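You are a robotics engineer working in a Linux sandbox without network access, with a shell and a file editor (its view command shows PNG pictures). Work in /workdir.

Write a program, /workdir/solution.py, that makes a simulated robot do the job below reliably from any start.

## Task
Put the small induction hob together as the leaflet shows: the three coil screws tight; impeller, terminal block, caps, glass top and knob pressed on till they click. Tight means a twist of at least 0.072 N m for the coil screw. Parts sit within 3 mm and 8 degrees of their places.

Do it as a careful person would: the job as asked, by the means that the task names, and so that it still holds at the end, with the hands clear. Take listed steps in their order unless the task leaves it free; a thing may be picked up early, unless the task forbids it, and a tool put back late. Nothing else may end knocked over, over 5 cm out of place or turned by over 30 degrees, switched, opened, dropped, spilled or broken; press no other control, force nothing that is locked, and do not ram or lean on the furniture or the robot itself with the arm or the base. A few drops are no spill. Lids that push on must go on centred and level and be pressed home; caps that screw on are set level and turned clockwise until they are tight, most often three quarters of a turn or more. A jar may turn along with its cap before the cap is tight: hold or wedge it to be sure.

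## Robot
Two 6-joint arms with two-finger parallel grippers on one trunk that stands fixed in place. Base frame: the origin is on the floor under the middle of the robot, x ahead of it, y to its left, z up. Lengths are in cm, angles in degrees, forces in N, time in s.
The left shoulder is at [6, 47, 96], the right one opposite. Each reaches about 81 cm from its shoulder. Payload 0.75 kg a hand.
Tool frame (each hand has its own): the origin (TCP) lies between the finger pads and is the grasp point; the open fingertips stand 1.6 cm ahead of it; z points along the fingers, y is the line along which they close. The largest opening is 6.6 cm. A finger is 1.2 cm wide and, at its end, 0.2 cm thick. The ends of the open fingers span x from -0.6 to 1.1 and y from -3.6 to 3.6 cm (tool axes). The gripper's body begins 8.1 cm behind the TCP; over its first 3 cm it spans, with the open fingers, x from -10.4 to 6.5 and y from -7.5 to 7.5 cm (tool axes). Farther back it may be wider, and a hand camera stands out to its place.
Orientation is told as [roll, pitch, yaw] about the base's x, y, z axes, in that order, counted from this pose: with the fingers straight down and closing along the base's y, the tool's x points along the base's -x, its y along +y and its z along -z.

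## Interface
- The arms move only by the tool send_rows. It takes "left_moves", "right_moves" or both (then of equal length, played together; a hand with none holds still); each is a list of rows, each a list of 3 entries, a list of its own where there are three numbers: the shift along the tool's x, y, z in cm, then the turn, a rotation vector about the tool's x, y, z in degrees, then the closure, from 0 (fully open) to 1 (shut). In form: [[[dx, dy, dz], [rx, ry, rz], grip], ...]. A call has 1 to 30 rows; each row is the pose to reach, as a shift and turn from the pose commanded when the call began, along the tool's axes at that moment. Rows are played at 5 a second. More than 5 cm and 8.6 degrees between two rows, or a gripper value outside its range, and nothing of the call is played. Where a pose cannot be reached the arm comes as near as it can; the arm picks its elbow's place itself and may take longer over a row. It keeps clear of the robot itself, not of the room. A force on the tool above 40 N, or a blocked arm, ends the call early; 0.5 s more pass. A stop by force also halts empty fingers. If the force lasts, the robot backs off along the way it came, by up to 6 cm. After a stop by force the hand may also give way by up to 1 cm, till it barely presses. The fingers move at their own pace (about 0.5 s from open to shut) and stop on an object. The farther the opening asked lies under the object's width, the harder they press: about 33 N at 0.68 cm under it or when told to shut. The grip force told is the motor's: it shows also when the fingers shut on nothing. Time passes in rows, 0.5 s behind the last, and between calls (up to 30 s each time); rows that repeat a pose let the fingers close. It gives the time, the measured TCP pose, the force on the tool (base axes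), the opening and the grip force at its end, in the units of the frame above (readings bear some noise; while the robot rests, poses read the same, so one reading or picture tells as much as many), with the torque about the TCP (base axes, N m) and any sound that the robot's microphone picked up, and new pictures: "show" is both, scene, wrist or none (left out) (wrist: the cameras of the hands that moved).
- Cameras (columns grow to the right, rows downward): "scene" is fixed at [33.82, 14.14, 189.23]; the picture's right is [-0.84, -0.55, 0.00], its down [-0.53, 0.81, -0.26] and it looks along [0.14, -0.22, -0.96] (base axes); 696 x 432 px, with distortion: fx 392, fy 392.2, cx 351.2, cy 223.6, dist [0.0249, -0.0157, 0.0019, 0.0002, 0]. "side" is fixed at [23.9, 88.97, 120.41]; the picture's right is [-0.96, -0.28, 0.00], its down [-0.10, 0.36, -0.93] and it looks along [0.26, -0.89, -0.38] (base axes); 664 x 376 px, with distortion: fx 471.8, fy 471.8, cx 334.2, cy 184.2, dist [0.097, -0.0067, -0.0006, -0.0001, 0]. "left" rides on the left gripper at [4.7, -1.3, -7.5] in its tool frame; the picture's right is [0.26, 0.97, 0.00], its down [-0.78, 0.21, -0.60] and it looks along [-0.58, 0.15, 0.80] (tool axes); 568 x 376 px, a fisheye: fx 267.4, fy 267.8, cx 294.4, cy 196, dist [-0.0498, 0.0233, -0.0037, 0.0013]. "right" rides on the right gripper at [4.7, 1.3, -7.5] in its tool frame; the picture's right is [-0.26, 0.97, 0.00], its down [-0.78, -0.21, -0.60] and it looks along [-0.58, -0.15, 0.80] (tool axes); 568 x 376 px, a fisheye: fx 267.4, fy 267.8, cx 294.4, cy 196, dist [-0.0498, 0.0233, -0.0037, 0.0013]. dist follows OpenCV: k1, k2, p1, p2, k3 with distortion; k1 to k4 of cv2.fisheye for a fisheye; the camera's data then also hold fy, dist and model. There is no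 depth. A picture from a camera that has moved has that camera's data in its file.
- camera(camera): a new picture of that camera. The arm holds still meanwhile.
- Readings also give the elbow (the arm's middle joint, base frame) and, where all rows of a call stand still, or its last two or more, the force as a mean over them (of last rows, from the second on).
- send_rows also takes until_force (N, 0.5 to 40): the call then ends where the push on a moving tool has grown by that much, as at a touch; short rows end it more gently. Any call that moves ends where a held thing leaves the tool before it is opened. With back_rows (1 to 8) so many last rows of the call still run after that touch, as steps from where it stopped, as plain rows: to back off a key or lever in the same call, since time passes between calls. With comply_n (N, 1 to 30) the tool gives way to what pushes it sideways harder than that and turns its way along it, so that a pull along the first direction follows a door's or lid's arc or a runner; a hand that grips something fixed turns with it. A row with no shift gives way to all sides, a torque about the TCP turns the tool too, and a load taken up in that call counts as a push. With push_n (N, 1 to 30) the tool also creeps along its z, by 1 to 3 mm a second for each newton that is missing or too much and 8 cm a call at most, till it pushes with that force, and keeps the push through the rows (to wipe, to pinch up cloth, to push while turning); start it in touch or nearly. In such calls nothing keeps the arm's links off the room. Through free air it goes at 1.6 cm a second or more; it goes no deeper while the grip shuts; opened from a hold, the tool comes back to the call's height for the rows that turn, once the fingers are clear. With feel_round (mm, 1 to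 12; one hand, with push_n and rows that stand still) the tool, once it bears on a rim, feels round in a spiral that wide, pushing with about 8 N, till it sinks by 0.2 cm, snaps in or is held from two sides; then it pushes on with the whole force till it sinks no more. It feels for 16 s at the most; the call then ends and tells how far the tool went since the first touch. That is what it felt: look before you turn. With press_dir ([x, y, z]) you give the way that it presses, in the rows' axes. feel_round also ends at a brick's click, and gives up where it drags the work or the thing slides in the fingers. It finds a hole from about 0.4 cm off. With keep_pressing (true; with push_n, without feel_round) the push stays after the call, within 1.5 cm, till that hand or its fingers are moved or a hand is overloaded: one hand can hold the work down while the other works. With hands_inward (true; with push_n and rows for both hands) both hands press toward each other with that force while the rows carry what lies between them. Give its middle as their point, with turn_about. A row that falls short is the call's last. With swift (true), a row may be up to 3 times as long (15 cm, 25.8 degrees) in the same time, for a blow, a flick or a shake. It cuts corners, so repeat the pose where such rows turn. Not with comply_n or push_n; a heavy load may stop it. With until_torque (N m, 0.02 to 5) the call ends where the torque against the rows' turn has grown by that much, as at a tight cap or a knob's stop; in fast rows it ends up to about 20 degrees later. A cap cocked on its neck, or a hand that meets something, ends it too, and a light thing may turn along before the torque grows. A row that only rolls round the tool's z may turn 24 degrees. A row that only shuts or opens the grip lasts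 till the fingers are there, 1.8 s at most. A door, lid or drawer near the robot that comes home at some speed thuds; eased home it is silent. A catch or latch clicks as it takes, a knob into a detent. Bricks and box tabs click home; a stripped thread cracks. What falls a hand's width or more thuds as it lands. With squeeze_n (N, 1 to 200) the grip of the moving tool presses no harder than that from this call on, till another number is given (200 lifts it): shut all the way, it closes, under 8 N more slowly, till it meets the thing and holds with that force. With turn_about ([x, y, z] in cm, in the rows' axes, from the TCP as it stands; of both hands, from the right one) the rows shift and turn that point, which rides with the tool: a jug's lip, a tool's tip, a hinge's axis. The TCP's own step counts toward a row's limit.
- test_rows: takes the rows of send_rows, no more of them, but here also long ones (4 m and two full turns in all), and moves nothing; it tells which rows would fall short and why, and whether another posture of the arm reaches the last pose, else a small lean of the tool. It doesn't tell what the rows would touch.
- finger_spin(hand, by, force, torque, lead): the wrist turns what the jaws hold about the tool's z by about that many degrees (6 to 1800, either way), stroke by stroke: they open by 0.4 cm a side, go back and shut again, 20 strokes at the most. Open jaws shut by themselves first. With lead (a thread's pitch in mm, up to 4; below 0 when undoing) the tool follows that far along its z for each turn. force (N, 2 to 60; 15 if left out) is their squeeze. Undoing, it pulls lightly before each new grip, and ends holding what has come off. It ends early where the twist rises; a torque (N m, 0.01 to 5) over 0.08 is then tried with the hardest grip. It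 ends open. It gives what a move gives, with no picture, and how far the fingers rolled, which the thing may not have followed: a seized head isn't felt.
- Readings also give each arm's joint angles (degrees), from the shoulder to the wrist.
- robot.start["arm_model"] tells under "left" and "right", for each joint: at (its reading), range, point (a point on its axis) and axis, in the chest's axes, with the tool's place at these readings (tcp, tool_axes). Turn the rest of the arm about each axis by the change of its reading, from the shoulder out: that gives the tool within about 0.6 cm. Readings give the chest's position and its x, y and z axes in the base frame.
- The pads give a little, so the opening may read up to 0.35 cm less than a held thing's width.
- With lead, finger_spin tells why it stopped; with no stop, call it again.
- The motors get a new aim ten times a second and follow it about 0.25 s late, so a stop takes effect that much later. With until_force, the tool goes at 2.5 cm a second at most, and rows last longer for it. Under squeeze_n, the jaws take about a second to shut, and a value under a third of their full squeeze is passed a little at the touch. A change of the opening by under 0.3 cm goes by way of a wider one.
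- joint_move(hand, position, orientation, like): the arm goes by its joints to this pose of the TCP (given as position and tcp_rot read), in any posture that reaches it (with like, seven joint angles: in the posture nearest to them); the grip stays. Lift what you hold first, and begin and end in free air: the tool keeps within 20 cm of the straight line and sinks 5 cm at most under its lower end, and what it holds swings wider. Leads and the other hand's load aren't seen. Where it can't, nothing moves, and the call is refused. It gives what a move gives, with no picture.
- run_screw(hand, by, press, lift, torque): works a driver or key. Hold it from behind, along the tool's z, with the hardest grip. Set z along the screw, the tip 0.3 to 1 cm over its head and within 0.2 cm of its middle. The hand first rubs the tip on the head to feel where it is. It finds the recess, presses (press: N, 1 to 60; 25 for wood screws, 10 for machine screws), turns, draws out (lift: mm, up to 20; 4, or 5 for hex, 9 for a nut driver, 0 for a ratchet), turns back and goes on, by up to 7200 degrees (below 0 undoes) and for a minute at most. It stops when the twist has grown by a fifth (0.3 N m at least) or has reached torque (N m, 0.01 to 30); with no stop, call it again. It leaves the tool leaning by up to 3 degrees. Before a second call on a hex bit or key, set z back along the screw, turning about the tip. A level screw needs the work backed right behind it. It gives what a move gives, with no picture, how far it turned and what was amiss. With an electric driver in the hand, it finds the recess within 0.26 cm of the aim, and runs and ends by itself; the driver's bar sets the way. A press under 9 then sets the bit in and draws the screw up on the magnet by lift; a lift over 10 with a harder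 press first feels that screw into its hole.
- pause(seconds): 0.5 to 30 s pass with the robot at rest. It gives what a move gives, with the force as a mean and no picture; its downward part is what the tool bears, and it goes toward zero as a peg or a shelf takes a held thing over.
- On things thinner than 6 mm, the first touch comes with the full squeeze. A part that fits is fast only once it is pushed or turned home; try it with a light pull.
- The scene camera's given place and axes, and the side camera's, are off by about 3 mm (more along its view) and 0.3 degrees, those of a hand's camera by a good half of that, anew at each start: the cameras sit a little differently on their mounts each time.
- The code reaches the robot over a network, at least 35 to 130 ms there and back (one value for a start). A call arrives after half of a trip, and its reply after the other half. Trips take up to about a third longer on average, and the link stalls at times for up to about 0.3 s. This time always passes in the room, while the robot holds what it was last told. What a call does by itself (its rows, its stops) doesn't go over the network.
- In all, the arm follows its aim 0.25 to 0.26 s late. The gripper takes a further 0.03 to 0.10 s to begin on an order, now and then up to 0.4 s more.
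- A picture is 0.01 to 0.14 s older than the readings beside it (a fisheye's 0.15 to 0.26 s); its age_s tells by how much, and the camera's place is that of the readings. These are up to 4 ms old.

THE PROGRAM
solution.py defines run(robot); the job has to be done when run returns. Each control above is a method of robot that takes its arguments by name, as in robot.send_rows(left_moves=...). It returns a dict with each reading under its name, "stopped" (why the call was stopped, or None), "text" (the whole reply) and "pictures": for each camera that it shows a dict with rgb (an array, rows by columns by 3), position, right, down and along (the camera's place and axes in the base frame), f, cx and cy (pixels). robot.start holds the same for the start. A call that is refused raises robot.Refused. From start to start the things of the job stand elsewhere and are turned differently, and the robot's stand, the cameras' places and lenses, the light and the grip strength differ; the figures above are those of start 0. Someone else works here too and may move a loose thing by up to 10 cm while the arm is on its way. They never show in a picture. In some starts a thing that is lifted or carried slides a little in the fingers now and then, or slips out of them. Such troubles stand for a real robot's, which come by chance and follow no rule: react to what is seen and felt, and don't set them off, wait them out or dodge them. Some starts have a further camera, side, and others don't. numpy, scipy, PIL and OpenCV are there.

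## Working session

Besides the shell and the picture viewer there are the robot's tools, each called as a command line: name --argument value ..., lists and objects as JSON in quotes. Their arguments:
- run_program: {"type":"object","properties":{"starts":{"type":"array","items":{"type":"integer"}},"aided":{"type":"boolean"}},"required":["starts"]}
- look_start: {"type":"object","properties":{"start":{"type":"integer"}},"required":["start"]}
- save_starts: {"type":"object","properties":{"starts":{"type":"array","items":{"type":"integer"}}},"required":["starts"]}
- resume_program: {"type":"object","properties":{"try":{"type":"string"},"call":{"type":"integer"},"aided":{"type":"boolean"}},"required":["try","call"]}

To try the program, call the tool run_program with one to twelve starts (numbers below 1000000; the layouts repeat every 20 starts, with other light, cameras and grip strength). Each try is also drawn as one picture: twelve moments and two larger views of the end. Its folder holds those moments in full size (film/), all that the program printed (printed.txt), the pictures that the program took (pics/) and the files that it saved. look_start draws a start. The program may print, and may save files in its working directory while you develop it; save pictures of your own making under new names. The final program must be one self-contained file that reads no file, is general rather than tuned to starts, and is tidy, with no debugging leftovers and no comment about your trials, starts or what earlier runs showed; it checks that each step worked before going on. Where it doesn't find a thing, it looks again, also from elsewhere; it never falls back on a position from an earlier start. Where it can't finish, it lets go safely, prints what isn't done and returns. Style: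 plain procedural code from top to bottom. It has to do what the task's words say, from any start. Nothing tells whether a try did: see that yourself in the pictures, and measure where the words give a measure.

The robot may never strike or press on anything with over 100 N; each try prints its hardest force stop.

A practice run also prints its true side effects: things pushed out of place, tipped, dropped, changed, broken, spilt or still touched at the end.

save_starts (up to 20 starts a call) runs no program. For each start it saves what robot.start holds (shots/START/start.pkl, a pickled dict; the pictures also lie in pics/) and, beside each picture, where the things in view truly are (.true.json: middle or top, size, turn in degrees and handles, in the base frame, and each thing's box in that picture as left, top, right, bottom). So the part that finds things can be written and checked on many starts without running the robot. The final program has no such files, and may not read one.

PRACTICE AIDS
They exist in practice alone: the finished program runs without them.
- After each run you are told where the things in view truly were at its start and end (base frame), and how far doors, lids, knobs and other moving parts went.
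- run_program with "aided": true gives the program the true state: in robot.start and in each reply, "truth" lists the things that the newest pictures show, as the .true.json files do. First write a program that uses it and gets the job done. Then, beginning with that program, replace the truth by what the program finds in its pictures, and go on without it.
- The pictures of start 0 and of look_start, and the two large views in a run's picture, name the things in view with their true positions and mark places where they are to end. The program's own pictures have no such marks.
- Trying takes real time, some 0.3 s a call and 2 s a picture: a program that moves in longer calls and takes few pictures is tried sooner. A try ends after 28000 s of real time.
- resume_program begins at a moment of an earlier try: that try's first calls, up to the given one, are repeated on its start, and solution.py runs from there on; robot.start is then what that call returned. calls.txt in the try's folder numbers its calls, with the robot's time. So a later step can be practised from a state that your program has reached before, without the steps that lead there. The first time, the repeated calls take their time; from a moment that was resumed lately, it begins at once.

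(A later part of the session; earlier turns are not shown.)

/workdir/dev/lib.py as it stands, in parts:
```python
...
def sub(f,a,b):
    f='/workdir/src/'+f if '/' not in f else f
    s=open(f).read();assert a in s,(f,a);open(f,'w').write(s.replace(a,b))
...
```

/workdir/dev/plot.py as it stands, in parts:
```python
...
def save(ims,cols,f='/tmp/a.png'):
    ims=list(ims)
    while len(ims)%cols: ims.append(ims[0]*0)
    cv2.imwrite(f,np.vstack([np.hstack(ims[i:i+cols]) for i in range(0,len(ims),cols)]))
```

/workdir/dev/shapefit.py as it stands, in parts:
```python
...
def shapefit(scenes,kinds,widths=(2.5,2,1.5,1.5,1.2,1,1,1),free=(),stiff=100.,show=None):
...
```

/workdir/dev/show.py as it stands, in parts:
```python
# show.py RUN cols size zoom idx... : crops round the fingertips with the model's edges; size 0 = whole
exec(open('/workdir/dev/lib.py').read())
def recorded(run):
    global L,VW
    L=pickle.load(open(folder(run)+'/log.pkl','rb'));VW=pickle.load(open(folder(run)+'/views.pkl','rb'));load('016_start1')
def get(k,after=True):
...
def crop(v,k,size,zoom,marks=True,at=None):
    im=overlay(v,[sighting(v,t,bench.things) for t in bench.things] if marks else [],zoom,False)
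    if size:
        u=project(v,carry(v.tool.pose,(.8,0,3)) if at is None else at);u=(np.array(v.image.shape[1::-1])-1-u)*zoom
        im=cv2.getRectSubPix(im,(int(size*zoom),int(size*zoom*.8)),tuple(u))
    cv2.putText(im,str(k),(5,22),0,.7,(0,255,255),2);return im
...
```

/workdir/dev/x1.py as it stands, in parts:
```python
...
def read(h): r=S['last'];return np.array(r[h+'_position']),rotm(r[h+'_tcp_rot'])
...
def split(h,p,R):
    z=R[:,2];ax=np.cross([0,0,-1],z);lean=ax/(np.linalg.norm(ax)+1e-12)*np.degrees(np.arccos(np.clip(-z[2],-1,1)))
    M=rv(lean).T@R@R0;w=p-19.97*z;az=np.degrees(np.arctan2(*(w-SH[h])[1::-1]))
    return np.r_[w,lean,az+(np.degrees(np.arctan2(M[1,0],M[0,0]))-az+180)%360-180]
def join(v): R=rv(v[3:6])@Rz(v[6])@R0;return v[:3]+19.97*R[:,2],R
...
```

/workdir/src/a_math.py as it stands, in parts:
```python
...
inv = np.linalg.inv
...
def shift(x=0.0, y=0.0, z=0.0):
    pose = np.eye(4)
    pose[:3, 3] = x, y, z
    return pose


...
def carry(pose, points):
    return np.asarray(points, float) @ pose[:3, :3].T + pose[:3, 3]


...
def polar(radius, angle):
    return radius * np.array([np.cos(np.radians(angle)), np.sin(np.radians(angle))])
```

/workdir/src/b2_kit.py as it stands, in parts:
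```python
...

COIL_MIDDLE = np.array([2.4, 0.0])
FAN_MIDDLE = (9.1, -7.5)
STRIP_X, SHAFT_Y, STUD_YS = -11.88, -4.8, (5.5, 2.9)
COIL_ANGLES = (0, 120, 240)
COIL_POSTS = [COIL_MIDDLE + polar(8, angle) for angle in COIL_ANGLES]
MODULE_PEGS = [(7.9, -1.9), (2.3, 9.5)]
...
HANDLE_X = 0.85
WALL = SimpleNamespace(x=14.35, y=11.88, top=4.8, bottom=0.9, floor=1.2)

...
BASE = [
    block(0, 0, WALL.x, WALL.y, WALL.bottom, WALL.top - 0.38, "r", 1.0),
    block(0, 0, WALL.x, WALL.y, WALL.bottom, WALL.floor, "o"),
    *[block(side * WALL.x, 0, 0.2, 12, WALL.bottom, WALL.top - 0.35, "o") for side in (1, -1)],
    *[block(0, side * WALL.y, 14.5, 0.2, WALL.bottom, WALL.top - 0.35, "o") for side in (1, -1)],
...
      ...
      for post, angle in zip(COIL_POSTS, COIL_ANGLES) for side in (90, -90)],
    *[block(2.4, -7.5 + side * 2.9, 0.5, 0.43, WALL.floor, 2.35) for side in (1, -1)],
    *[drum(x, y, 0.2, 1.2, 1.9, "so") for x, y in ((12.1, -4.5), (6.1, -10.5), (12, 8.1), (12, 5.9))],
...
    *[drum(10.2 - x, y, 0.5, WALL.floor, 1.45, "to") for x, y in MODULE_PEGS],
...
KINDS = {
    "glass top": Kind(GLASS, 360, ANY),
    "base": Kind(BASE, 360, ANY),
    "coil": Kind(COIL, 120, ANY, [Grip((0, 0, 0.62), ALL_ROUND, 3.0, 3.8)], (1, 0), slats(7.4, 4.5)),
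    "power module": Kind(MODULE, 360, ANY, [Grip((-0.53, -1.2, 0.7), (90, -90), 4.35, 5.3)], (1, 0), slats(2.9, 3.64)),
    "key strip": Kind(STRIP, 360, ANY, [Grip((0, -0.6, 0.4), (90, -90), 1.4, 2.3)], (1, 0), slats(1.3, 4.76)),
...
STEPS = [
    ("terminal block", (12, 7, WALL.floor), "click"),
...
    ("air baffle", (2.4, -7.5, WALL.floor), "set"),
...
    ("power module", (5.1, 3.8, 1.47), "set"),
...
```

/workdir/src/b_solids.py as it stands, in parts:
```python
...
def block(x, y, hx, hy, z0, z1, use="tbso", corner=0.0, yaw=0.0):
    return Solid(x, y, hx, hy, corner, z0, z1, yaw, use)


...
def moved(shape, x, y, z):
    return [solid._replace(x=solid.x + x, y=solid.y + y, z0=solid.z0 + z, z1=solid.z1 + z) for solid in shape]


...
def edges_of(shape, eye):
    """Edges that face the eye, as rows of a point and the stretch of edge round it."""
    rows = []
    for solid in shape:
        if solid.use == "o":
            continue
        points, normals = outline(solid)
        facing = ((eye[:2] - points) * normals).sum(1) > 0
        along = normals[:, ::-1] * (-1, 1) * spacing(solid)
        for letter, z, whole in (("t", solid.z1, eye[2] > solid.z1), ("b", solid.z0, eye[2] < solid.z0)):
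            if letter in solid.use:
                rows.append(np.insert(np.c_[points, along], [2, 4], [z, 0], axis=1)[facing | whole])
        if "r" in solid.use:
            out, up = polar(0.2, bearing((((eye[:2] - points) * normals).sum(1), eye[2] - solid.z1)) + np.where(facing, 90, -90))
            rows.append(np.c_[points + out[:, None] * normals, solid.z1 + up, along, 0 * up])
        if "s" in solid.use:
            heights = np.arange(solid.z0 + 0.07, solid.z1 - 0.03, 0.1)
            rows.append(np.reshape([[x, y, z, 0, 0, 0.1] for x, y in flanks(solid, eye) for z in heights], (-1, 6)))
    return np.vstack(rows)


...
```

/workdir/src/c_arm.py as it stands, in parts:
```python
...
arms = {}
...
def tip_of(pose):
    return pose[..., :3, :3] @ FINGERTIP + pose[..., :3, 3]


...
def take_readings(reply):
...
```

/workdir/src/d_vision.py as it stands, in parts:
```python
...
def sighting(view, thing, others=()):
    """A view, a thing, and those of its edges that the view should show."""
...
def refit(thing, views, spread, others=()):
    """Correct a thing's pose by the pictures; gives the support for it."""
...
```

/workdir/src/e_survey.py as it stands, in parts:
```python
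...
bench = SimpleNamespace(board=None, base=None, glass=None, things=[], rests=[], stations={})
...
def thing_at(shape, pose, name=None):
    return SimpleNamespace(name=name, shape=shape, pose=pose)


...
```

View /tmp/a.png

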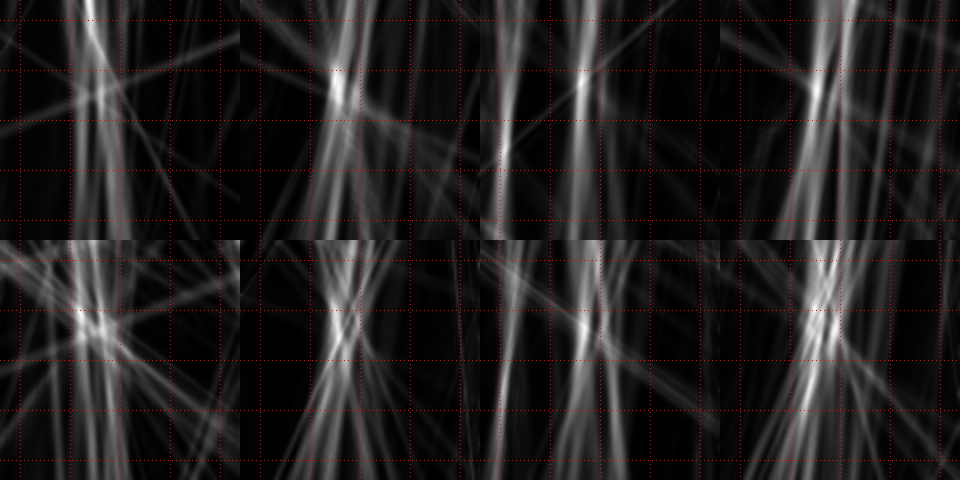

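```bash
cd /workdir && python - <<'EOF'
exec(open('/workdir/dev/lib.py').read())
f='b2_kit.py'
for a,b in (('[2.4, 0.0]','[2.5, 0.0]'),('(9.1, -7.5)','(9.2, -7.5)'),('-11.88, -4.8','-11.8, -4.8'),('[(7.9, -1.9), (2.3, 9.5)]','[(8.0, -1.9), (2.4, 9.5)]'),('x=14.35, y=11.88','x=14.38, y=11.88'),
 ('WALL.top - 0.38, "r"','WALL.top - 0.2, "r"'),('0.2, 12, WALL.bottom, WALL.top - 0.35','0.12, 12, WALL.bottom, WALL.top - 0.2'),('14.5, 0.2, WALL.bottom, WALL.top - 0.35','14.5, 0.12, WALL.bottom, WALL.top - 0.2'),('block(2.4, -7.5','block(2.5, -7.5'),
 ('((12.1, -4.5), (6.1, -10.5), (12, 8.1), (12, 5.9))','((12.2, -4.5), (6.2, -10.5), (12.2, 8.1), (12.2, 5.9))'),('10.2 - x','10.4 - x'),('("air baffle", (2.4,','("air baffle", (2.5,'),('(5.1, 3.8,','(5.2, 3.8,'),('(12, 7, WALL','(12.2, 7, WALL'),('HANDLE_X = 0.85','HANDLE_X = 0.9')): sub(f,a,b)
sub('b_solids.py','polar(0.2, bearing','polar(0.12, bearing')
EOF
cat > dev/t_shape4.py <<'EOF'
exec(open('/workdir/dev/show.py').read());exec(open('/workdir/dev/shapefit.py').read())
kinds={'base':list(BASE)};S=[];cnt=[len(BASE)]
for i,(n,p,h) in enumerate(STEPS[:13]): kinds[f'{i}{n}']=moved(KINDS[n].shape,*p);cnt.append(cnt[-1]+len(KINDS[n].shape))
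for run in ('043:19','043:13','043:15'):
    recorded(run)
    for k in range(26,min(len(VW),118)):
        if VW[k]['hand'] is None or L[VW[k]['i']][VW[k]['hand']+'_gripper_force']>3: continue
        v=get(k);b=bench.base;m=np.argmin(abs(np.array(cnt)-len(b.shape)))
        whole=thing_at(sum(list(kinds.values())[:m+1],[]),b.pose@shift(-.1))
        s=refit(whole,[v],(.3,.3,.1,.2,.2,1.2));e=len(sighting(v,whole)[2]);del v.ridges
        if s>.55 and e>300: S.append((v,[thing_at(kinds[n],whole.pose,n) for n in list(kinds)[:m+1]]))
print(len(S));shapefit(S,kinds,(1.5,1.5,1.2,1,1,1),stiff=300.)
EOF
python dev/t_shape4.py | awk '/^[a-z0-9]/{n=0;b=($1=="base")} {n++} (n<=3 || (b && (($1>=12 && $1<=14) || $1>=24)))' | tr '\n' ';' | sed 's/  */ /g'
```

```text
111;base; 0 0.00 0.00 h 14.38 11.88 z 4.58 t89; 6 9.19 -7.51 h 1.49 z 1.20 t96; 12 10.48 0.01 h 0.65 z 1.17 3.58 t79 b65 s53; 13 -1.53 6.93 h 0.65 z 1.19 3.61 t78 b69 s61; 14 -1.53 -6.94 h 0.65 z 1.17 3.62 t75 s58; 24 2.48 -4.58 h 0.48 0.43 z 1.18 2.33 t63 b55 s55; 25 2.48 -10.42 h 0.49 0.43 z 1.20 2.34 t64 b57 s53; 26 12.11 -4.57 h 0.25 z 1.90 s50; 27 6.31 -10.41 h 0.24 z 1.90 s42; 28 12.24 8.06 h 0.30 z 1.90 s14; 29 12.14 5.86 h 0.15 z 1.90 s15; 30 7.99 -1.92 h 0.61 z 1.46 t68; 31 2.37 9.50 h 0.60 z 1.43 t66; 32 2.38 -1.91 h 0.50 z 1.44 t96; 33 7.98 9.49 h 0.46 z 1.43 t84; 34 -11.81 7.70 h 0.60 z 1.19 3.92 t79 b76 s64; 35 -11.80 -7.70 h 0.60 z 1.16 3.90 t73 s65; 36 7.98 -1.88 h 0.24 z 2.20 s60; 37 2.36 9.52 h 0.22 z 2.20 s47; 38 -11.81 7.69 h 0.24 z 4.65 s51; 39 -11.80 -7.71 h 0.24 z 4.65 s61; 40 -11.82 0.00 h 0.58 5.47 z 1.16 3.93 t81 s72;0terminal block; 0 12.19 7.02 h 0.81 1.81 z 1.21 2.39 t87 b84 s71; 1 12.19 7.01 h 0.72 0.48 z 2.42 2.84 t70 b75 s50;1fan frame; 0 9.14 -7.49 h 3.54 z 1.27 1.32 t63 b73; 1 9.11 -7.49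 h 1.06 z 1.51 1.94 t40 b46 s40;2air baffle; 0 2.47 -7.51 h 0.17 2.98 z 3.50 t90 s58;3impeller; 0 9.14 -7.53 h 1.20 z 3.33 t77;4power module; 0 5.18 3.78 h 3.60 6.51 z 1.69 t88; 1 4.77 2.56 h 2.17 1.67 z 1.85 3.37 t64 b80 s60;5key strip; 0 -11.82 -0.05 h 1.63 8.54 z 4.08 t88; 1 -11.83 -0.66 h 0.73 1.48 z 4.11 5.32 t86 b81 s74;6cap; 0 -11.83 7.65 h 0.60 z 4.14 5.24 t88 b74 s90;7cap; 0 -11.89 -7.74 h 0.59 z 4.16 5.23 t91 b93 s61;8cap; 0 8.10 -1.93 h 0.57 z 1.69 2.82 t87 b87 s71;9cap; 0 2.41 9.51 h 0.59 z 1.70 2.79 t96 b97 s75;10spring; 0 -11.84 5.46 h 0.54 z 4.10 5.77 t85 b52 s30;11spring; 0 -11.80 2.90 h 0.55 z 4.11 5.76 ;12coil; 0 2.50 0.00 h 6.70 z 3.60 4.10 ; 1 2.50 0.00 h 2.30 z 4.10 ;
```

```bash
cd /workdir && sed -n '/STATE t18/,$p' runs/043_start19/notes.txt | grep -E "driver|touch|rolled|lying|STATE|>>" | sed 's/\[ */[/g; s/ *\]/]/g; s/\([ -\[]\)0\./\1./g' | cut -d' ' -f3- | awk '{if($2=="driver"||$2=="lying"||$2=="STATE")printf "\n%s",$0; else {$1="";printf " |%s",substr($0,1,48)}}' | cut -c1-210
```

```text
v137 STATE t18 21:21:59 cpu 97
v142 lying .86 [.02 .04 .11 .33 -.02 .3]
v143 driver .67 [-.35 -.26 7.79] [-.26 .05 .6]
v144 driver .66 [-.4 -.29 7.79] [-.28 .04 .6] | touch 4.61 [.01 -.27 -.09] [-8.6 8.9 7.5] | rolled False False 131.82 [-2.9 2.7 7.9]
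v145 driver .77 [.1 -.43 7.58] [-.37 .03 .41] | touch 4.42 [.02 -.29 -.19] [-3.4 2.3 7.4] | rolled False False 132.64 [-3.7 4.3 3.5]
v146 driver .64 [-.13 -.18 7.5] [-.34 .02 .31] | touch 4.39 [.1 -.01 -.03] [-2.9 2.9 7.] | rolled False False 132.62 [2.7 -1. 1.9]
v147 driver .63 [-.28 -.14 7.49] [-.34 .01 .3] | touch 4.32 [.12 -.19 -.07] [-1.3 .6 8.6] | rolled False False 132.63 [-2.5 3.1 6.]
v148 driver .65 [-.15 -.19 7.43] [-.37 .04 .23] | touch 4.52 [.23 -.08 .2] [-3.1 1.3 9.4] | rolled False False 132.37 [-6.1 6. .6]
v149 driver .69 [-.2 -.23 7.38] [-.36 .03 .19] | touch 4.35 [.03 -.32 -.07] [-.8 .3 7.8] | rolled False False 132.56 [3.3 -3.8 9.2]
v150 driver .69 [.08 -.32 7.21] [-.43 .03 .04] | touch 4.06 [.03 -.02 -.29] [-3.5 3. 6.6] | rolled False False 132.99 [.3 .1 4.3]
v151 driver .59 [-.27 -.09 7.21] [-.41 .03 .01] | touch 3.92 [.13 -.49 -.14] [3.5 -5.3 12.2] | rolled False False 132.23 [2.2 -3.2 12.1]
v152 driver .61 [.32 -.29 6.84] [-.49 .02 -.31] | touch 3.85 [.11 -.14 -.07] [-8.1 7.9 8.8] | >> stopped in row 6 (left hand): the torque gre | rolled False True -27.07 [-2.5 2.4 -1.7]
v153 driver .62 [-.12 -.1 6.77] [-.43 .02 -.42] | touch 4.16 [-.11 -.09 .31] [-5.9 6.3 1.2] | >> stopped in row 29 (left hand): the torque gr | rolled True True -17.21 [-5. 4.7 -1.7]
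v154 lying .84 [.1 .86 .17 .2 .4 -2.69]
v154 STATE t19 21:28:11 cpu 103
v159 lying .86 [.01 .02 .1 .3 .02 .]
v160 driver .69 [-.36 .26 7.6] [-.3 .08 .4]
v161 driver .6 [-.39 .27 7.66] [-.34 .06 .47] | touch 4.06 [.3 -.1 -.64] [.7 -.1 7.2] | rolled False False 132.85 [-6.4 6.1 4.1]
v162 driver .59 [-.46 .29 7.63] [-.33 .07 .43] | touch 3.43 [-.02 -.26 -.63] [-.2 -.5 7.] | >> stopped in row 10 (left hand): the torque gr | rolled False True 47.46 [-3.7 5.3 -1.8]
v163 driver .78 [1.21 .33 7.3] [-.39 .03 .28] | touch 3.57 [.03 .02 -.49] [-4.9 4.7 8.] | >> stopped in row 9 (left hand): the torque gre | rolled True True -102.28 [-.6 .7 1.3]
v164 lying .86 [.46 .78 .14 .19 .15 -1.08]
v164 STATE t20 21:31:40 cpu 106
v169 lying .86 [.01 .01 .1 .32 .02 -.05]
v170 driver .54 [.07 .1 7.57] [-.09 -. .37]
v171 driver .6 [-.69 .28 7.52] [-.27 .04 .34] | touch 4.77 [.23 -.01 .07] [.4 -.4 6.5] | >> stopped in row 9 (left hand): the torque gre | rolled False True 44.38 [5.2 -3.2 2.7]
v172 driver .4 [-.16 .34 7.4] [-.07 -.01 .21] | touch 3.96 [-.08 .09 -.8] [-5.6 3.2 7.9] | rolled True False -2.21 [-4.9 2.6 -.9]
v173 driver .39 [-.14 .41 7.38] [-.04 -.01 .19] | touch 4.33 [-.01 .02 .37] [-7.6 6. 8.2] | >> stopped in row 10 (left hand): the torque gr | rolled False True 38.29 [2.9 -2.7 .9]
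v174 driver .4 [.2 .29 7.34] [.07 -.06 .15] | touch 4.19 [.18 -.13 .13] [-7.8 7.2 9.] | rolled True False -2.26 [-3.8 2.1 -.3]
v175 driver .34 [.23 .38 7.3] [.12 -.04 .12]
v176 lying .83 [-.34 .39 .07 -.05 -.03 .15] | Traceback (most recent call last): File "soluti
```

```bash
cd /workdir && cat > /tmp/d.py <<'EOF'
exec(open('/workdir/dev/show.py').read())
recorded(sys.argv[1]);ims=[]
for a in sys.argv[2:]:
    k,p=a.strip('n').split(':');v=get(int(k));ims.append(crop(v,k,93,3,'n' not in a,carry(bench.base.pose,(*COIL_POSTS[int(p)],4.8))))
save(ims,4)
EOF
python /tmp/d.py 043:19 133:0n 136:2n 137:2n 137:2 144:0n 153:0n 161:2n 163:2n 121:1n 171:1n 172:1n 175:1n
```

```text
(no output)
```

View /tmp/a.png

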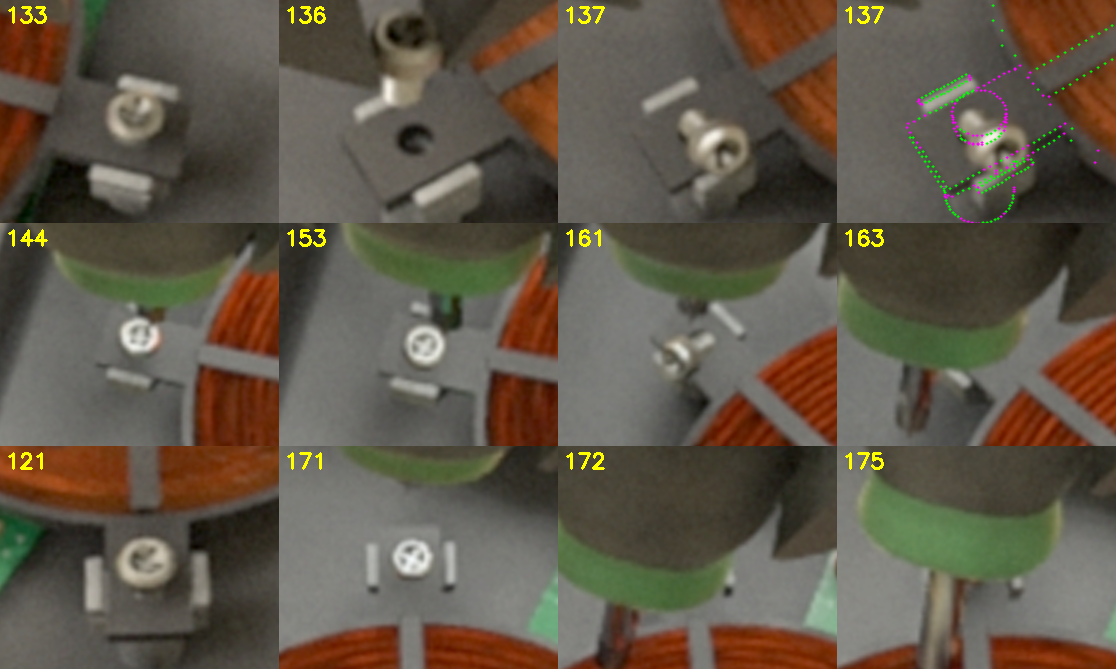

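```bash
cd /workdir && cat > dev/tr.py <<'EOF'
# tr.py RUN hand from to : tip in the base's frame
exec(open('/workdir/dev/show.py').read())
recorded(sys.argv[1]);h=sys.argv[2];i0,i1=int(sys.argv[3]),int(sys.argv[4]);get(max(k for k,v in enumerate(VW) if v['i']<=max(i0,VW[0]['i'])))
F=lambda v,n=2:' '.join(f'{x:.{n}f}' for x in v)
for i in range(i0,min(i1+1,len(L))):
    take_readings(L[i]);a=arms[h];print(i,F(carry(inv(bench.base.pose),tip_of(a.pose))),'F',F(a.force,0),'gap',a.gap,end=' | ')
EOF
python dev/tr.py 043:19 right 839 852; echo; python dev/tr.py 043:19 right 814 827; echo; grep -B12 DOUBT runs/043_start19/notes.txt | grep -E "closed|hand"|cut -d' ' -f2-; grep -E "v13[12] in hand|v1(19|20) in hand|v(118|130) closed" runs/043_start19/notes.txt|cut -d' ' -f2-
```

```text
839 -1.81 -6.88 6.19 F -5 -7 1 gap 0.77 | 840 -1.82 -6.87 6.19 F -6 -6 1 gap 0.77 | 841 -1.91 -6.75 6.20 F -1 -2 2 gap 0.77 | 842 -1.87 -6.71 5.92 F 0 1 1 gap 0.77 | 843 -1.89 -6.67 5.56 F 0 1 2 gap 0.77 | 844 -1.88 -6.66 5.32 F -0 0 3 gap 0.77 | 845 -1.77 -6.71 4.60 F -4 -5 1 gap 0.77 | 846 -1.79 -6.75 4.39 F -5 -5 4 gap 0.8 | 847 -1.80 -6.74 4.38 F -3 -4 9 gap 0.8 | 848 -1.79 -6.73 4.38 F -10 -11 8 gap 0.8 | 849 -1.86 -6.66 4.74 F -2 -3 -2 gap 0.8 | 850 -2.05 -6.39 5.09 F 4 4 -3 gap 1.5 | 851 -1.82 -6.51 8.18 F 1 1 -3 gap 1.5 | 852 -1.84 -6.49 8.22 F 1 2 -3 gap 1.5 | 
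814 10.34 0.15 6.42 F 1 -0 2 gap 0.8 | 815 10.34 0.13 6.05 F -4 -2 1 gap 0.8 | 816 10.29 0.23 5.83 F -1 -2 2 gap 0.8 | 817 10.32 0.20 5.60 F -5 -4 1 gap 0.8 | 818 10.34 0.17 5.43 F -2 -2 2 gap 0.8 | 819 10.33 0.21 5.18 F -2 -1 1 gap 0.8 | 820 10.29 0.23 4.89 F -3 -1 3 gap 0.8 | 821 10.19 0.17 4.55 F -3 -2 2 gap 0.8 | 822 10.25 0.17 4.41 F -8 -5 6 gap 0.8 | 823 10.25 0.19 4.40 F -4 -3 10 gap 0.8 | 824 10.25 0.14 4.45 F -3 -3 -8 gap 0.8 | 825 10.16 0.27 4.74 F 3 2 -3 gap 1.5 | 826 10.03 0.41 8.23 F 2 1 -5 gap 1.5 | 827 10.03 0.42 8.28 F 1 1 -4 gap 1.5 | 
c835 v134 closed [ 0.04 -0.04 -0.04] 0.77
c838 v135 in hand 0.52 [-0. -0. -0. -0. 0.06 -0. ]
c840 v136 in hand 0.46 [ 0.01 -0. 0.01 -0. 0.07 -0. ]
c718 v118 closed [ 0.07 -0.04 -0.08] 0.8
c721 v119 in hand 0.49 [ 0.05 0. 0.01 -0. 0.05 0. ]
c723 v120 in hand 0.49 [-0. -0. 0.01 -0. 0.07 0. ]
c809 v130 closed [-0.05 0.03 -0.03] 0.8
c812 v131 in hand 0.46 [ 0.01 0.01 0. -0. -0.07 0. ]
c814 v132 in hand 0.45 [ 0.01 0. 0. -0. -0.02 0. ]
```

```bash
cd /workdir && cat mk.sh && wc -l src/* && cat src/a_math.py src/b_solids.py src/b2_kit.py
```

```text
#!/bin/bash
# mk.sh [harness] : builds solution.py
cd /workdir; cat $(ls src/*.py | sed 's/b_/b1_/' | sort | sed 's/b1_/b_/') ${1:+dev/spy.py dev/$1.py} > solution.py; python -m py_compile solution.py && wc -l solution.py
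   68 src/a_math.py
  137 src/b2_kit.py
  127 src/b_solids.py
  280 src/c_arm.py
  272 src/d_vision.py
  260 src/e_survey.py
  185 src/f_plan.py
  201 src/g_slide.py
  133 src/h_fit.py
  140 src/i_screws.py
   87 src/j_glass.py
   77 src/k_run.py
 1967 total
import functools
import itertools
from collections import namedtuple
from types import SimpleNamespace

import cv2
import numpy as np
from scipy.optimize import least_squares
from scipy.spatial.distance import cdist
from scipy.spatial.transform import Rotation

# ----------------------------------------------------------------------------
# Poses (4 x 4 matrices; centimetres and degrees throughout)
# ----------------------------------------------------------------------------

inv = np.linalg.inv
norm = np.linalg.norm


def shift(x=0.0, y=0.0, z=0.0):
    pose = np.eye(4)
    pose[:3, 3] = x, y, z
    return pose


def turn(x=0.0, y=0.0, z=0.0):
    """Rotation by a rotation vector."""
    pose = np.eye(4)
    pose[:3, :3] = cv2.Rodrigues(np.radians([x, y, z]))[0]
    return pose


def nudge(six):
    """Pose from a shift and a rotation vector."""
    pose = turn(*six[3:])
    pose[:3, 3] = six[:3]
    return pose


def six_of(pose):
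    """Shift and rotation vector of a pose."""
    return np.r_[pose[:3, 3], Rotation.from_matrix(pose[:3, :3]).as_rotvec(degrees=True)]


def carry(pose, points):
    return np.asarray(points, float) @ pose[:3, :3].T + pose[:3, 3]


def wrap(angle, period=360.0):
    return (angle + period / 2) % period - period / 2


def bearing(vector):
    return np.degrees(np.arctan2(vector[1], vector[0]))


def yaw_of(pose):
    return np.degrees(np.arctan2(pose[1, 0] - pose[0, 1], pose[0, 0] + pose[1, 1]))


def tilt_of(pose):
    return np.degrees(np.arccos(np.clip(pose[2, 2], -1, 1)))


def polar(radius, angle):
    return radius * np.array([np.cos(np.radians(angle)), np.sin(np.radians(angle))])


# ----------------------------------------------------------------------------
# Shapes: upright prisms with rounded corners
# ----------------------------------------------------------------------------

# use: which edges show (t top, b bottom, s sides, r a rounded rim) and whether it hides what is behind it (o)
Solid = namedtuple("Solid", "x y hx hy corner z0 z1 yaw use")


def block(x, y, hx, hy, z0, z1, use="tbso", corner=0.0, yaw=0.0):
    return Solid(x, y, hx, hy, corner, z0, z1, yaw, use)


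def drum(x, y, radius, z0, z1, use="tbso"):
    return Solid(x, y, radius, radius, radius, z0, z1, 0.0, use)


def circle(x, y, radius, z):
    return drum(x, y, radius, z, z, "t")


def moved(shape, x, y, z):
    return [solid._replace(x=solid.x + x, y=solid.y + y, z0=solid.z0 + z, z1=solid.z1 + z) for solid in shape]


def spacing(solid):
    return min(max((solid.hx + solid.hy) / 18, 0.07), 0.6)


@functools.cache
def outline(solid):
    """Points round a solid's plan, in order, and their outward normals."""
    step = spacing(solid)
    points, normals = [], []
    for side in range(4):
        out, along = polar(1, 90 * side), polar(1, 90 * side + 90)
        depth, half = (solid.hy, solid.hx) if side % 2 else (solid.hx, solid.hy)
        flat = half - solid.corner
        count = int(round(2 * flat / step))
        for i in range(count):
            points.append(out * depth + along * flat * ((2 * i + 1) / count - 1))
            normals.append(out)
        count = int(round(solid.corner * np.pi / 2 / step))
        for i in range(count):
            normals.append(polar(1, 90 * (side + (i + 0.5) / count)))
            points.append(out * (depth - solid.corner) + along * flat + normals[-1] * solid.corner)
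    spin = turn(z=solid.yaw)[:2, :2]
    return np.array(points) @ spin.T + (solid.x, solid.y), np.array(normals) @ spin.T


def edges_of(shape, eye):
    """Edges that face the eye, as rows of a point and the stretch of edge round it."""
    rows = []
    for solid in shape:
        if solid.use == "o":
            continue
        points, normals = outline(solid)
        facing = ((eye[:2] - points) * normals).sum(1) > 0
        along = normals[:, ::-1] * (-1, 1) * spacing(solid)
        for letter, z, whole in (("t", solid.z1, eye[2] > solid.z1), ("b", solid.z0, eye[2] < solid.z0)):
            if letter in solid.use:
                rows.append(np.insert(np.c_[points, along], [2, 4], [z, 0], axis=1)[facing | whole])
        if "r" in solid.use:
            out, up = polar(0.12, bearing((((eye[:2] - points) * normals).sum(1), eye[2] - solid.z1)) + np.where(facing, 90, -90))
            rows.append(np.c_[points + out[:, None] * normals, solid.z1 + up, along, 0 * up])
        if "s" in solid.use:
            heights = np.arange(solid.z0 + 0.07, solid.z1 - 0.03, 0.1)
            rows.append(np.reshape([[x, y, z, 0, 0, 0.1] for x, y in flanks(solid, eye) for z in heights], (-1, 6)))
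    return np.vstack(rows)


def flanks(solid, eye):
    """The two places where the line of sight grazes a solid's plan."""
    spin = turn(z=solid.yaw)[:2, :2]
    local = (eye[:2] - (solid.x, solid.y)) @ spin
    inner = np.array([solid.hx, solid.hy]) - solid.corner
    if norm(np.maximum(abs(local) - inner, 0)) < solid.corner + 0.2:
        return []
    centres = inner * np.array([[1, 1], [1, -1], [-1, 1], [-1, -1]])
    middle = bearing(-local)
    angles = wrap(bearing((centres - local).T) - middle)
    spread = np.degrees(np.arcsin(solid.corner / norm(centres - local, axis=1)))
    places = []
    for sign in (1, -1):
        i = np.argmax(sign * angles + spread)
        places.append(centres[i] + polar(solid.corner, middle + angles[i] + sign * (spread[i] + 90)))
    return np.array(places) @ spin.T + (solid.x, solid.y)


def hidden_by(shape, points, eye, grow):
    """Which of the points the shape, grown by a margin, hides from the eye."""
    hidden = np.zeros(len(points), bool)
    for solid in shape:
        if "o" not in solid.use:
            continue
        to_solid = turn(z=-solid.yaw) @ shift(-solid.x, -solid.y, -(solid.z0 + solid.z1) / 2)
        start = carry(to_solid, points)
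        way = carry(to_solid, eye) - start + 1e-9
        half = np.maximum(np.array([solid.hx, solid.hy, (solid.z1 - solid.z0) / 2]) + grow, 0.01)
        if solid.corner < solid.hx:
            half[:2] -= 0.3 * solid.corner
        a, b = (-half - start) / way, (half - start) / way
        enter, leave = np.minimum(a, b).max(1), np.maximum(a, b).min(1)
        if solid.corner == solid.hx == solid.hy:
            length = (way[:, :2] ** 2).sum(1)
            middle = -(start[:, :2] * way[:, :2]).sum(1) / length
            chord = np.sqrt(np.maximum(middle ** 2 - ((start[:, :2] ** 2).sum(1) - half[0] ** 2) / length, 0))
            enter, leave = np.maximum(enter, middle - chord), np.minimum(leave, middle + chord)
        hidden |= np.maximum(enter, 0) < np.minimum(leave, 1)
    return hidden


def distance_to(shape, points):
    """Distance of points from a shape, below zero inside it."""
    nearest = np.full(points.shape[:-1], np.inf)
    for solid in shape:
        if "o" in solid.use:
            local = carry(turn(z=-solid.yaw) @ shift(-solid.x, -solid.y, -(solid.z0 + solid.z1) / 2), points)
            x, y, z = np.moveaxis(abs(local), -1, 0)
            plan = corner_distance(x - solid.hx + solid.corner, y - solid.hy + solid.corner) - solid.corner
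            nearest = np.minimum(nearest, corner_distance(plan, z - (solid.z1 - solid.z0) / 2))
    return nearest


def corner_distance(a, b):
    return np.hypot(np.maximum(a, 0), np.maximum(b, 0)) + np.minimum(np.maximum(a, b), 0)


# ----------------------------------------------------------------------------
# The kit: each shape stands on its own origin, the way it sits in the hob
# ----------------------------------------------------------------------------

COIL_MIDDLE = np.array([2.5, 0.0])
FAN_MIDDLE = (9.2, -7.5)
STRIP_X, SHAFT_Y, STUD_YS = -11.8, -4.8, (5.5, 2.9)
COIL_ANGLES = (0, 120, 240)
COIL_POSTS = [COIL_MIDDLE + polar(8, angle) for angle in COIL_ANGLES]
MODULE_PEGS = [(8.0, -1.9), (2.4, 9.5)]
STRIP_PEGS = [(STRIP_X, 7.7), (STRIP_X, -7.7)]
HANDLE_X = 0.9
WALL = SimpleNamespace(x=14.38, y=11.88, top=4.8, bottom=0.9, floor=1.2)

BOARD = [block(0, 0, 19, 45, -1.2, 0, "to")]
BASE = [
    block(0, 0, WALL.x, WALL.y, WALL.bottom, WALL.top - 0.2, "r", 1.0),
    block(0, 0, WALL.x, WALL.y, WALL.bottom, WALL.floor, "o"),
    *[block(side * WALL.x, 0, 0.12, 12, WALL.bottom, WALL.top - 0.2, "o") for side in (1, -1)],
    *[block(0, side * WALL.y, 14.5, 0.12, WALL.bottom, WALL.top - 0.2, "o") for side in (1, -1)],
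    *[circle(*FAN_MIDDLE, radius, WALL.floor) for radius in (1.5, 1.78, 2.13, 2.41, 2.78, 3.05)],
    *[drum(*post, 0.66, WALL.floor, 3.6) for post in COIL_POSTS],
    *[circle(*post, 0.21, 3.6) for post in COIL_POSTS],
    *[block(*(post + polar(0.98, angle + side)), 0.5, 0.06, 3.4, 4.0, "to", yaw=angle)
      for post, angle in zip(COIL_POSTS, COIL_ANGLES) for side in (90, -90)],
    *[block(2.5, -7.5 + side * 2.9, 0.5, 0.43, WALL.floor, 2.35) for side in (1, -1)],
    *[drum(x, y, 0.2, 1.2, 1.9, "so") for x, y in ((12.2, -4.5), (6.2, -10.5), (12.2, 8.1), (12.2, 5.9))],
    *[drum(x, y, 0.6, WALL.floor, 1.45, "to") for x, y in MODULE_PEGS],
    *[drum(10.4 - x, y, 0.5, WALL.floor, 1.45, "to") for x, y in MODULE_PEGS],
    *[drum(x, y, 0.6, WALL.floor, 3.95) for x, y in STRIP_PEGS],
    *[drum(*peg, 0.23, z, z + 0.7, "s") for pegs, z in ((MODULE_PEGS, 1.5), (STRIP_PEGS, 3.95)) for peg in pegs],
    block(STRIP_X, 0, 0.6, 5.5, WALL.floor, 3.95),
]
GLASS = [
    block(0, 0, 14.4, 12, 0.65, 2.55, "tbo", 1.2),
    *[block(HANDLE_X, side * 12.8, 2.47, 0.75, 1.2, 2.3, "to", 0.3) for side in (1, -1)],
    circle(*COIL_MIDDLE, 7.25, 2.55), circle(*COIL_MIDDLE, 7.0, 2.55), *[circle(STRIP_X, y, 0.9, 2.55) for y in STUD_YS],
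    circle(STRIP_X, SHAFT_Y, 0.48, 2.55), block(STRIP_X, -0.6, 0.95, 1.68, 2.55, 2.55, "t"),
]
DRIVER = [block(0, 1.7, 1.7, 1.7, 0, 1.6, "to", 0.8), block(0, -0.8, 1.35, 0.7, 0, 2.2, "to", 0.2),
          block(0, -3.7, 0.25, 2.2, 0, 0.75, "to"), block(0, 1, 1.0, 2.0, 0, 3.3, "o")]
UPRIGHT_DRIVER = [
    drum(0, 0, 0.26, 0.05, 1.35, "bso"), drum(0, 0, 0.25, 1.35, 4.5, "so"), block(0, 0, 1.35, 1.3, 4.47, 5.5, "tbs", 1.05),
    block(0, 0, 1.68, 1.64, 6.9, 8.67, "ts", 1.25), drum(0, 0, 1.3, 4.47, 6.4, "o"), drum(0, 0, 1.62, 6.6, 9.0, "o"),
]
LYING = shift(0, -5.9, 0.42) @ turn(x=-82)
BELLY = 7.2
TERMINAL = [block(0, 0, 0.8, 1.8, 0, 1.2), block(0, 0, 0.7, 0.48, 1.2, 1.65),
            circle(0, 1.1, 0.24, 1.2), circle(0, -1.1, 0.24, 1.2)]
FAN_FRAME = [
    block(0, 0, 3.5, 3.5, 0, 0.3, "tbo", 0.4), drum(0, 0, 1.1, 0.3, 0.7), drum(0, 0, 3.3, 0.3, 1.65, "ts"),
    circle(0, 0, 3.03, 1.65), drum(0, 0, 0.2, 0.7, 1.6, "o"), circle(3, 3, 0.25, 0.3), circle(-3, -3, 0.25, 0.3),
    *[block(*polar(3.16, angle), 0.14, 0.85, 0.3, 1.65, "o", yaw=angle) for angle in range(0, 360, 30)],
]
BAFFLE = [block(0, 0, 0.17, 3, 0.8, 2.3, "tso"), block(0, 0, 0.17, 3, 0, 0.8, "o")]
IMPELLER = [drum(0, 0, 1.2, 0.85, 1.3, "to"), drum(0, 0, 2.8, 0.1, 0.85, "o")]
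STRIP = [
    block(0, 0, 1.6, 8.5, 0, 0.16, "to"), block(0, -0.6, 0.72, 1.46, 0.16, 1.38), block(0, SHAFT_Y, 0.69, 0.7, 0.16, 0.73),
    drum(0, SHAFT_Y, 0.29, 0.73, 3.8, "so"), *[drum(0, y, 0.38, 0.16, 0.6, "so") for y in STUD_YS],
    circle(0, 7.7, 0.24, 0.16), circle(0, -7.7, 0.24, 0.16),
]
MODULE = [
    block(0, 0, 3.6, 6.5, 0, 0.16, "to"), block(-0.53, -1.2, 2.15, 1.7, 0.16, 1.87),
    block(-1.43, -5, 1.6, 0.7, 0.16, 1.7), block(2.38, 4.4, 0.6, 1.4, 0.16, 1.55), drum(-0.43, 3, 1.28, 0.16, 1.0, "o"),
    circle(2.8, -5.7, 0.24, 0.16), circle(-2.8, 5.7, 0.24, 0.16),
]
CAP = [drum(0, 0, 0.59, 0, 1.08)]
SPRING = [drum(0, 0, 0.55, 0, 1.65)]
COIL = [
    drum(0, 0, 6.7, 0, 0.5, "tbo"), circle(0, 0, 2.3, 0.5), drum(0, 0, 1.5, 0.5, 1.2, "to"), circle(0, 0, 0.85, 1.2),
    *[block(*polar(7.7, angle), 1.2, 0.7, 0, 0.4, "tbo", yaw=angle) for angle in COIL_ANGLES],
    *[circle(*polar(8, angle), 0.24, 0.4) for angle in COIL_ANGLES],
    *[block(*polar(4.5, angle), 2.3, 0.28, 0.5, 0.8, "to", yaw=angle) for angle in range(0, 360, 60)],
]
SCREW = [drum(0, 0, 0.42, 0.85, 1.17), drum(0, 0, 0.2, 0, 0.85, "o")]
HOLDER = [drum(0, 0, 0.8, 0, 1.5), circle(0, 0, 0.45, 1.5)]
SENSOR = [drum(0, 0, 0.77, 1.05, 1.35), drum(0, 0, 0.35, 0, 1.05, "o")]
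KNOB = [drum(0, 0, 1.45, 0, 1.5)]

# Weights on the logarithms of red, green and blue that tell a part's colour from the board's.
PALE, RED, WARM, ANY = (-5, 0, 5), (3, -3, 0), (3, 0, -3), None

# tip: where the fingertips go; yaws: the ways that the hand may face (None: the part may be turned at will);
# width and opening: of the jaws; lean: how far the hand may lean.
Grip = namedtuple("Grip", "tip yaws width opening lean", defaults=(35,))
ALL_ROUND = range(0, 360, 15)

# period: the turn after which it looks the same (0: round); feet: heights at which it may stand;
# rest: what it is laid out on.
Kind = namedtuple("Kind", "shape period tint grips feet rest", defaults=((), (0,), ()))


def slats(half_length, offset):
    return [block(0, side * offset, half_length, 0.25, -1, 0, "o") for side in (1, -1)]


# In the order in which they are looked for.
KINDS = {
    "glass top": Kind(GLASS, 360, ANY),
    "base": Kind(BASE, 360, ANY),
    "coil": Kind(COIL, 120, ANY, [Grip((0, 0, 0.62), ALL_ROUND, 3.0, 3.8)], (1, 0), slats(7.4, 4.5)),
    "power module": Kind(MODULE, 360, ANY, [Grip((-0.53, -1.2, 0.7), (90, -90), 4.35, 5.3)], (1, 0), slats(2.9, 3.64)),
    "key strip": Kind(STRIP, 360, ANY, [Grip((0, -0.6, 0.4), (90, -90), 1.4, 2.3)], (1, 0), slats(1.3, 4.76)),
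    "fan frame": Kind(FAN_FRAME, 180, WARM, [Grip((*polar(3.13, angle), 0.55), (angle + 90, angle - 90), 0.35, 1.4)
                                             for angle in range(0, 360, 30)]),
    "screwdriver": Kind(DRIVER, 360, ANY),
    "knob": Kind(KNOB, 0, PALE, [Grip((0, 0, 0.4), ALL_ROUND, 2.9, 3.8)]),
    "impeller": Kind(IMPELLER, 0, PALE, [Grip((0, 0, 0.9), None, 2.4, 3.2)]),
    "terminal block": Kind(TERMINAL, 180, WARM, [Grip((0, 0, 0.35), (0, 180), 3.6, 4.5), Grip((0, 0, 0.35), (90, -90), 1.6, 2.4)]),
    "air baffle": Kind(BAFFLE, 180, PALE, [Grip((0, 0, 1.1), (90, -90), 0.3, 1.4)], rest=[block(0, 0, 0.9, 3.8, 0, 0.8, "o")]),
    "sensor holder": Kind(HOLDER, 0, PALE, [Grip((0, 0, 0.85), None, 1.6, 2.4)]),
    "heat sensor": Kind(SENSOR, 0, PALE, [Grip((0, 0, 1.0), None, 1.55, 2.4)], rest=[block(0, 0, 1.1, 1.1, 0, 0.9, "o")]),
    "cap": Kind(CAP, 0, RED, [Grip((0, 0, 0.3), None, 1.15, 1.9)]),
    "spring": Kind(SPRING, 0, PALE, [Grip((0, 0, 0.6), None, 1.1, 1.9)]),
    "screw": Kind(SCREW, 0, PALE, [Grip((0, 0, 0.8), None, 0.8, 1.5, 14)], rest=[block(0, 0, 1, 1.5, 0, 0.5, "o")]),
}
COUNTS = {"cap": 4, "spring": 2, "screw": 3}

# The leaflet's steps inside the base: the part, its seat, and how it is made fast.
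STEPS = [
    ("terminal block", (12.2, 7, WALL.floor), "click"),
    ("fan frame", (*FAN_MIDDLE, WALL.floor), "set"),
    ("air baffle", (2.5, -7.5, WALL.floor), "set"),
    ("impeller", (*FAN_MIDDLE, WALL.floor + 0.8), "click"),
    ("power module", (5.2, 3.8, 1.47), "set"),
    ("key strip", (STRIP_X, 0, 3.95), "set"),
    *[("cap", (*peg, 4.11), "click") for peg in STRIP_PEGS],
    *[("cap", (*peg, 1.63), "click") for peg in MODULE_PEGS],
    *[("spring", (STRIP_X, y, 4.11), "set") for y in STUD_YS],
    ("coil", (*COIL_MIDDLE, 3.6), "set"),
    *[("screw", (*COIL_POSTS[number], 3.5), "set") for number in (1, 0, 2)],
    *[("screwdriver", (*COIL_POSTS[number], 3.1), "drive") for number in (0, 2, 1)],
    ("sensor holder", (*COIL_MIDDLE, 4.0), "set"),
    ("heat sensor", (*COIL_MIDDLE, 4.45), "set"),
]
```

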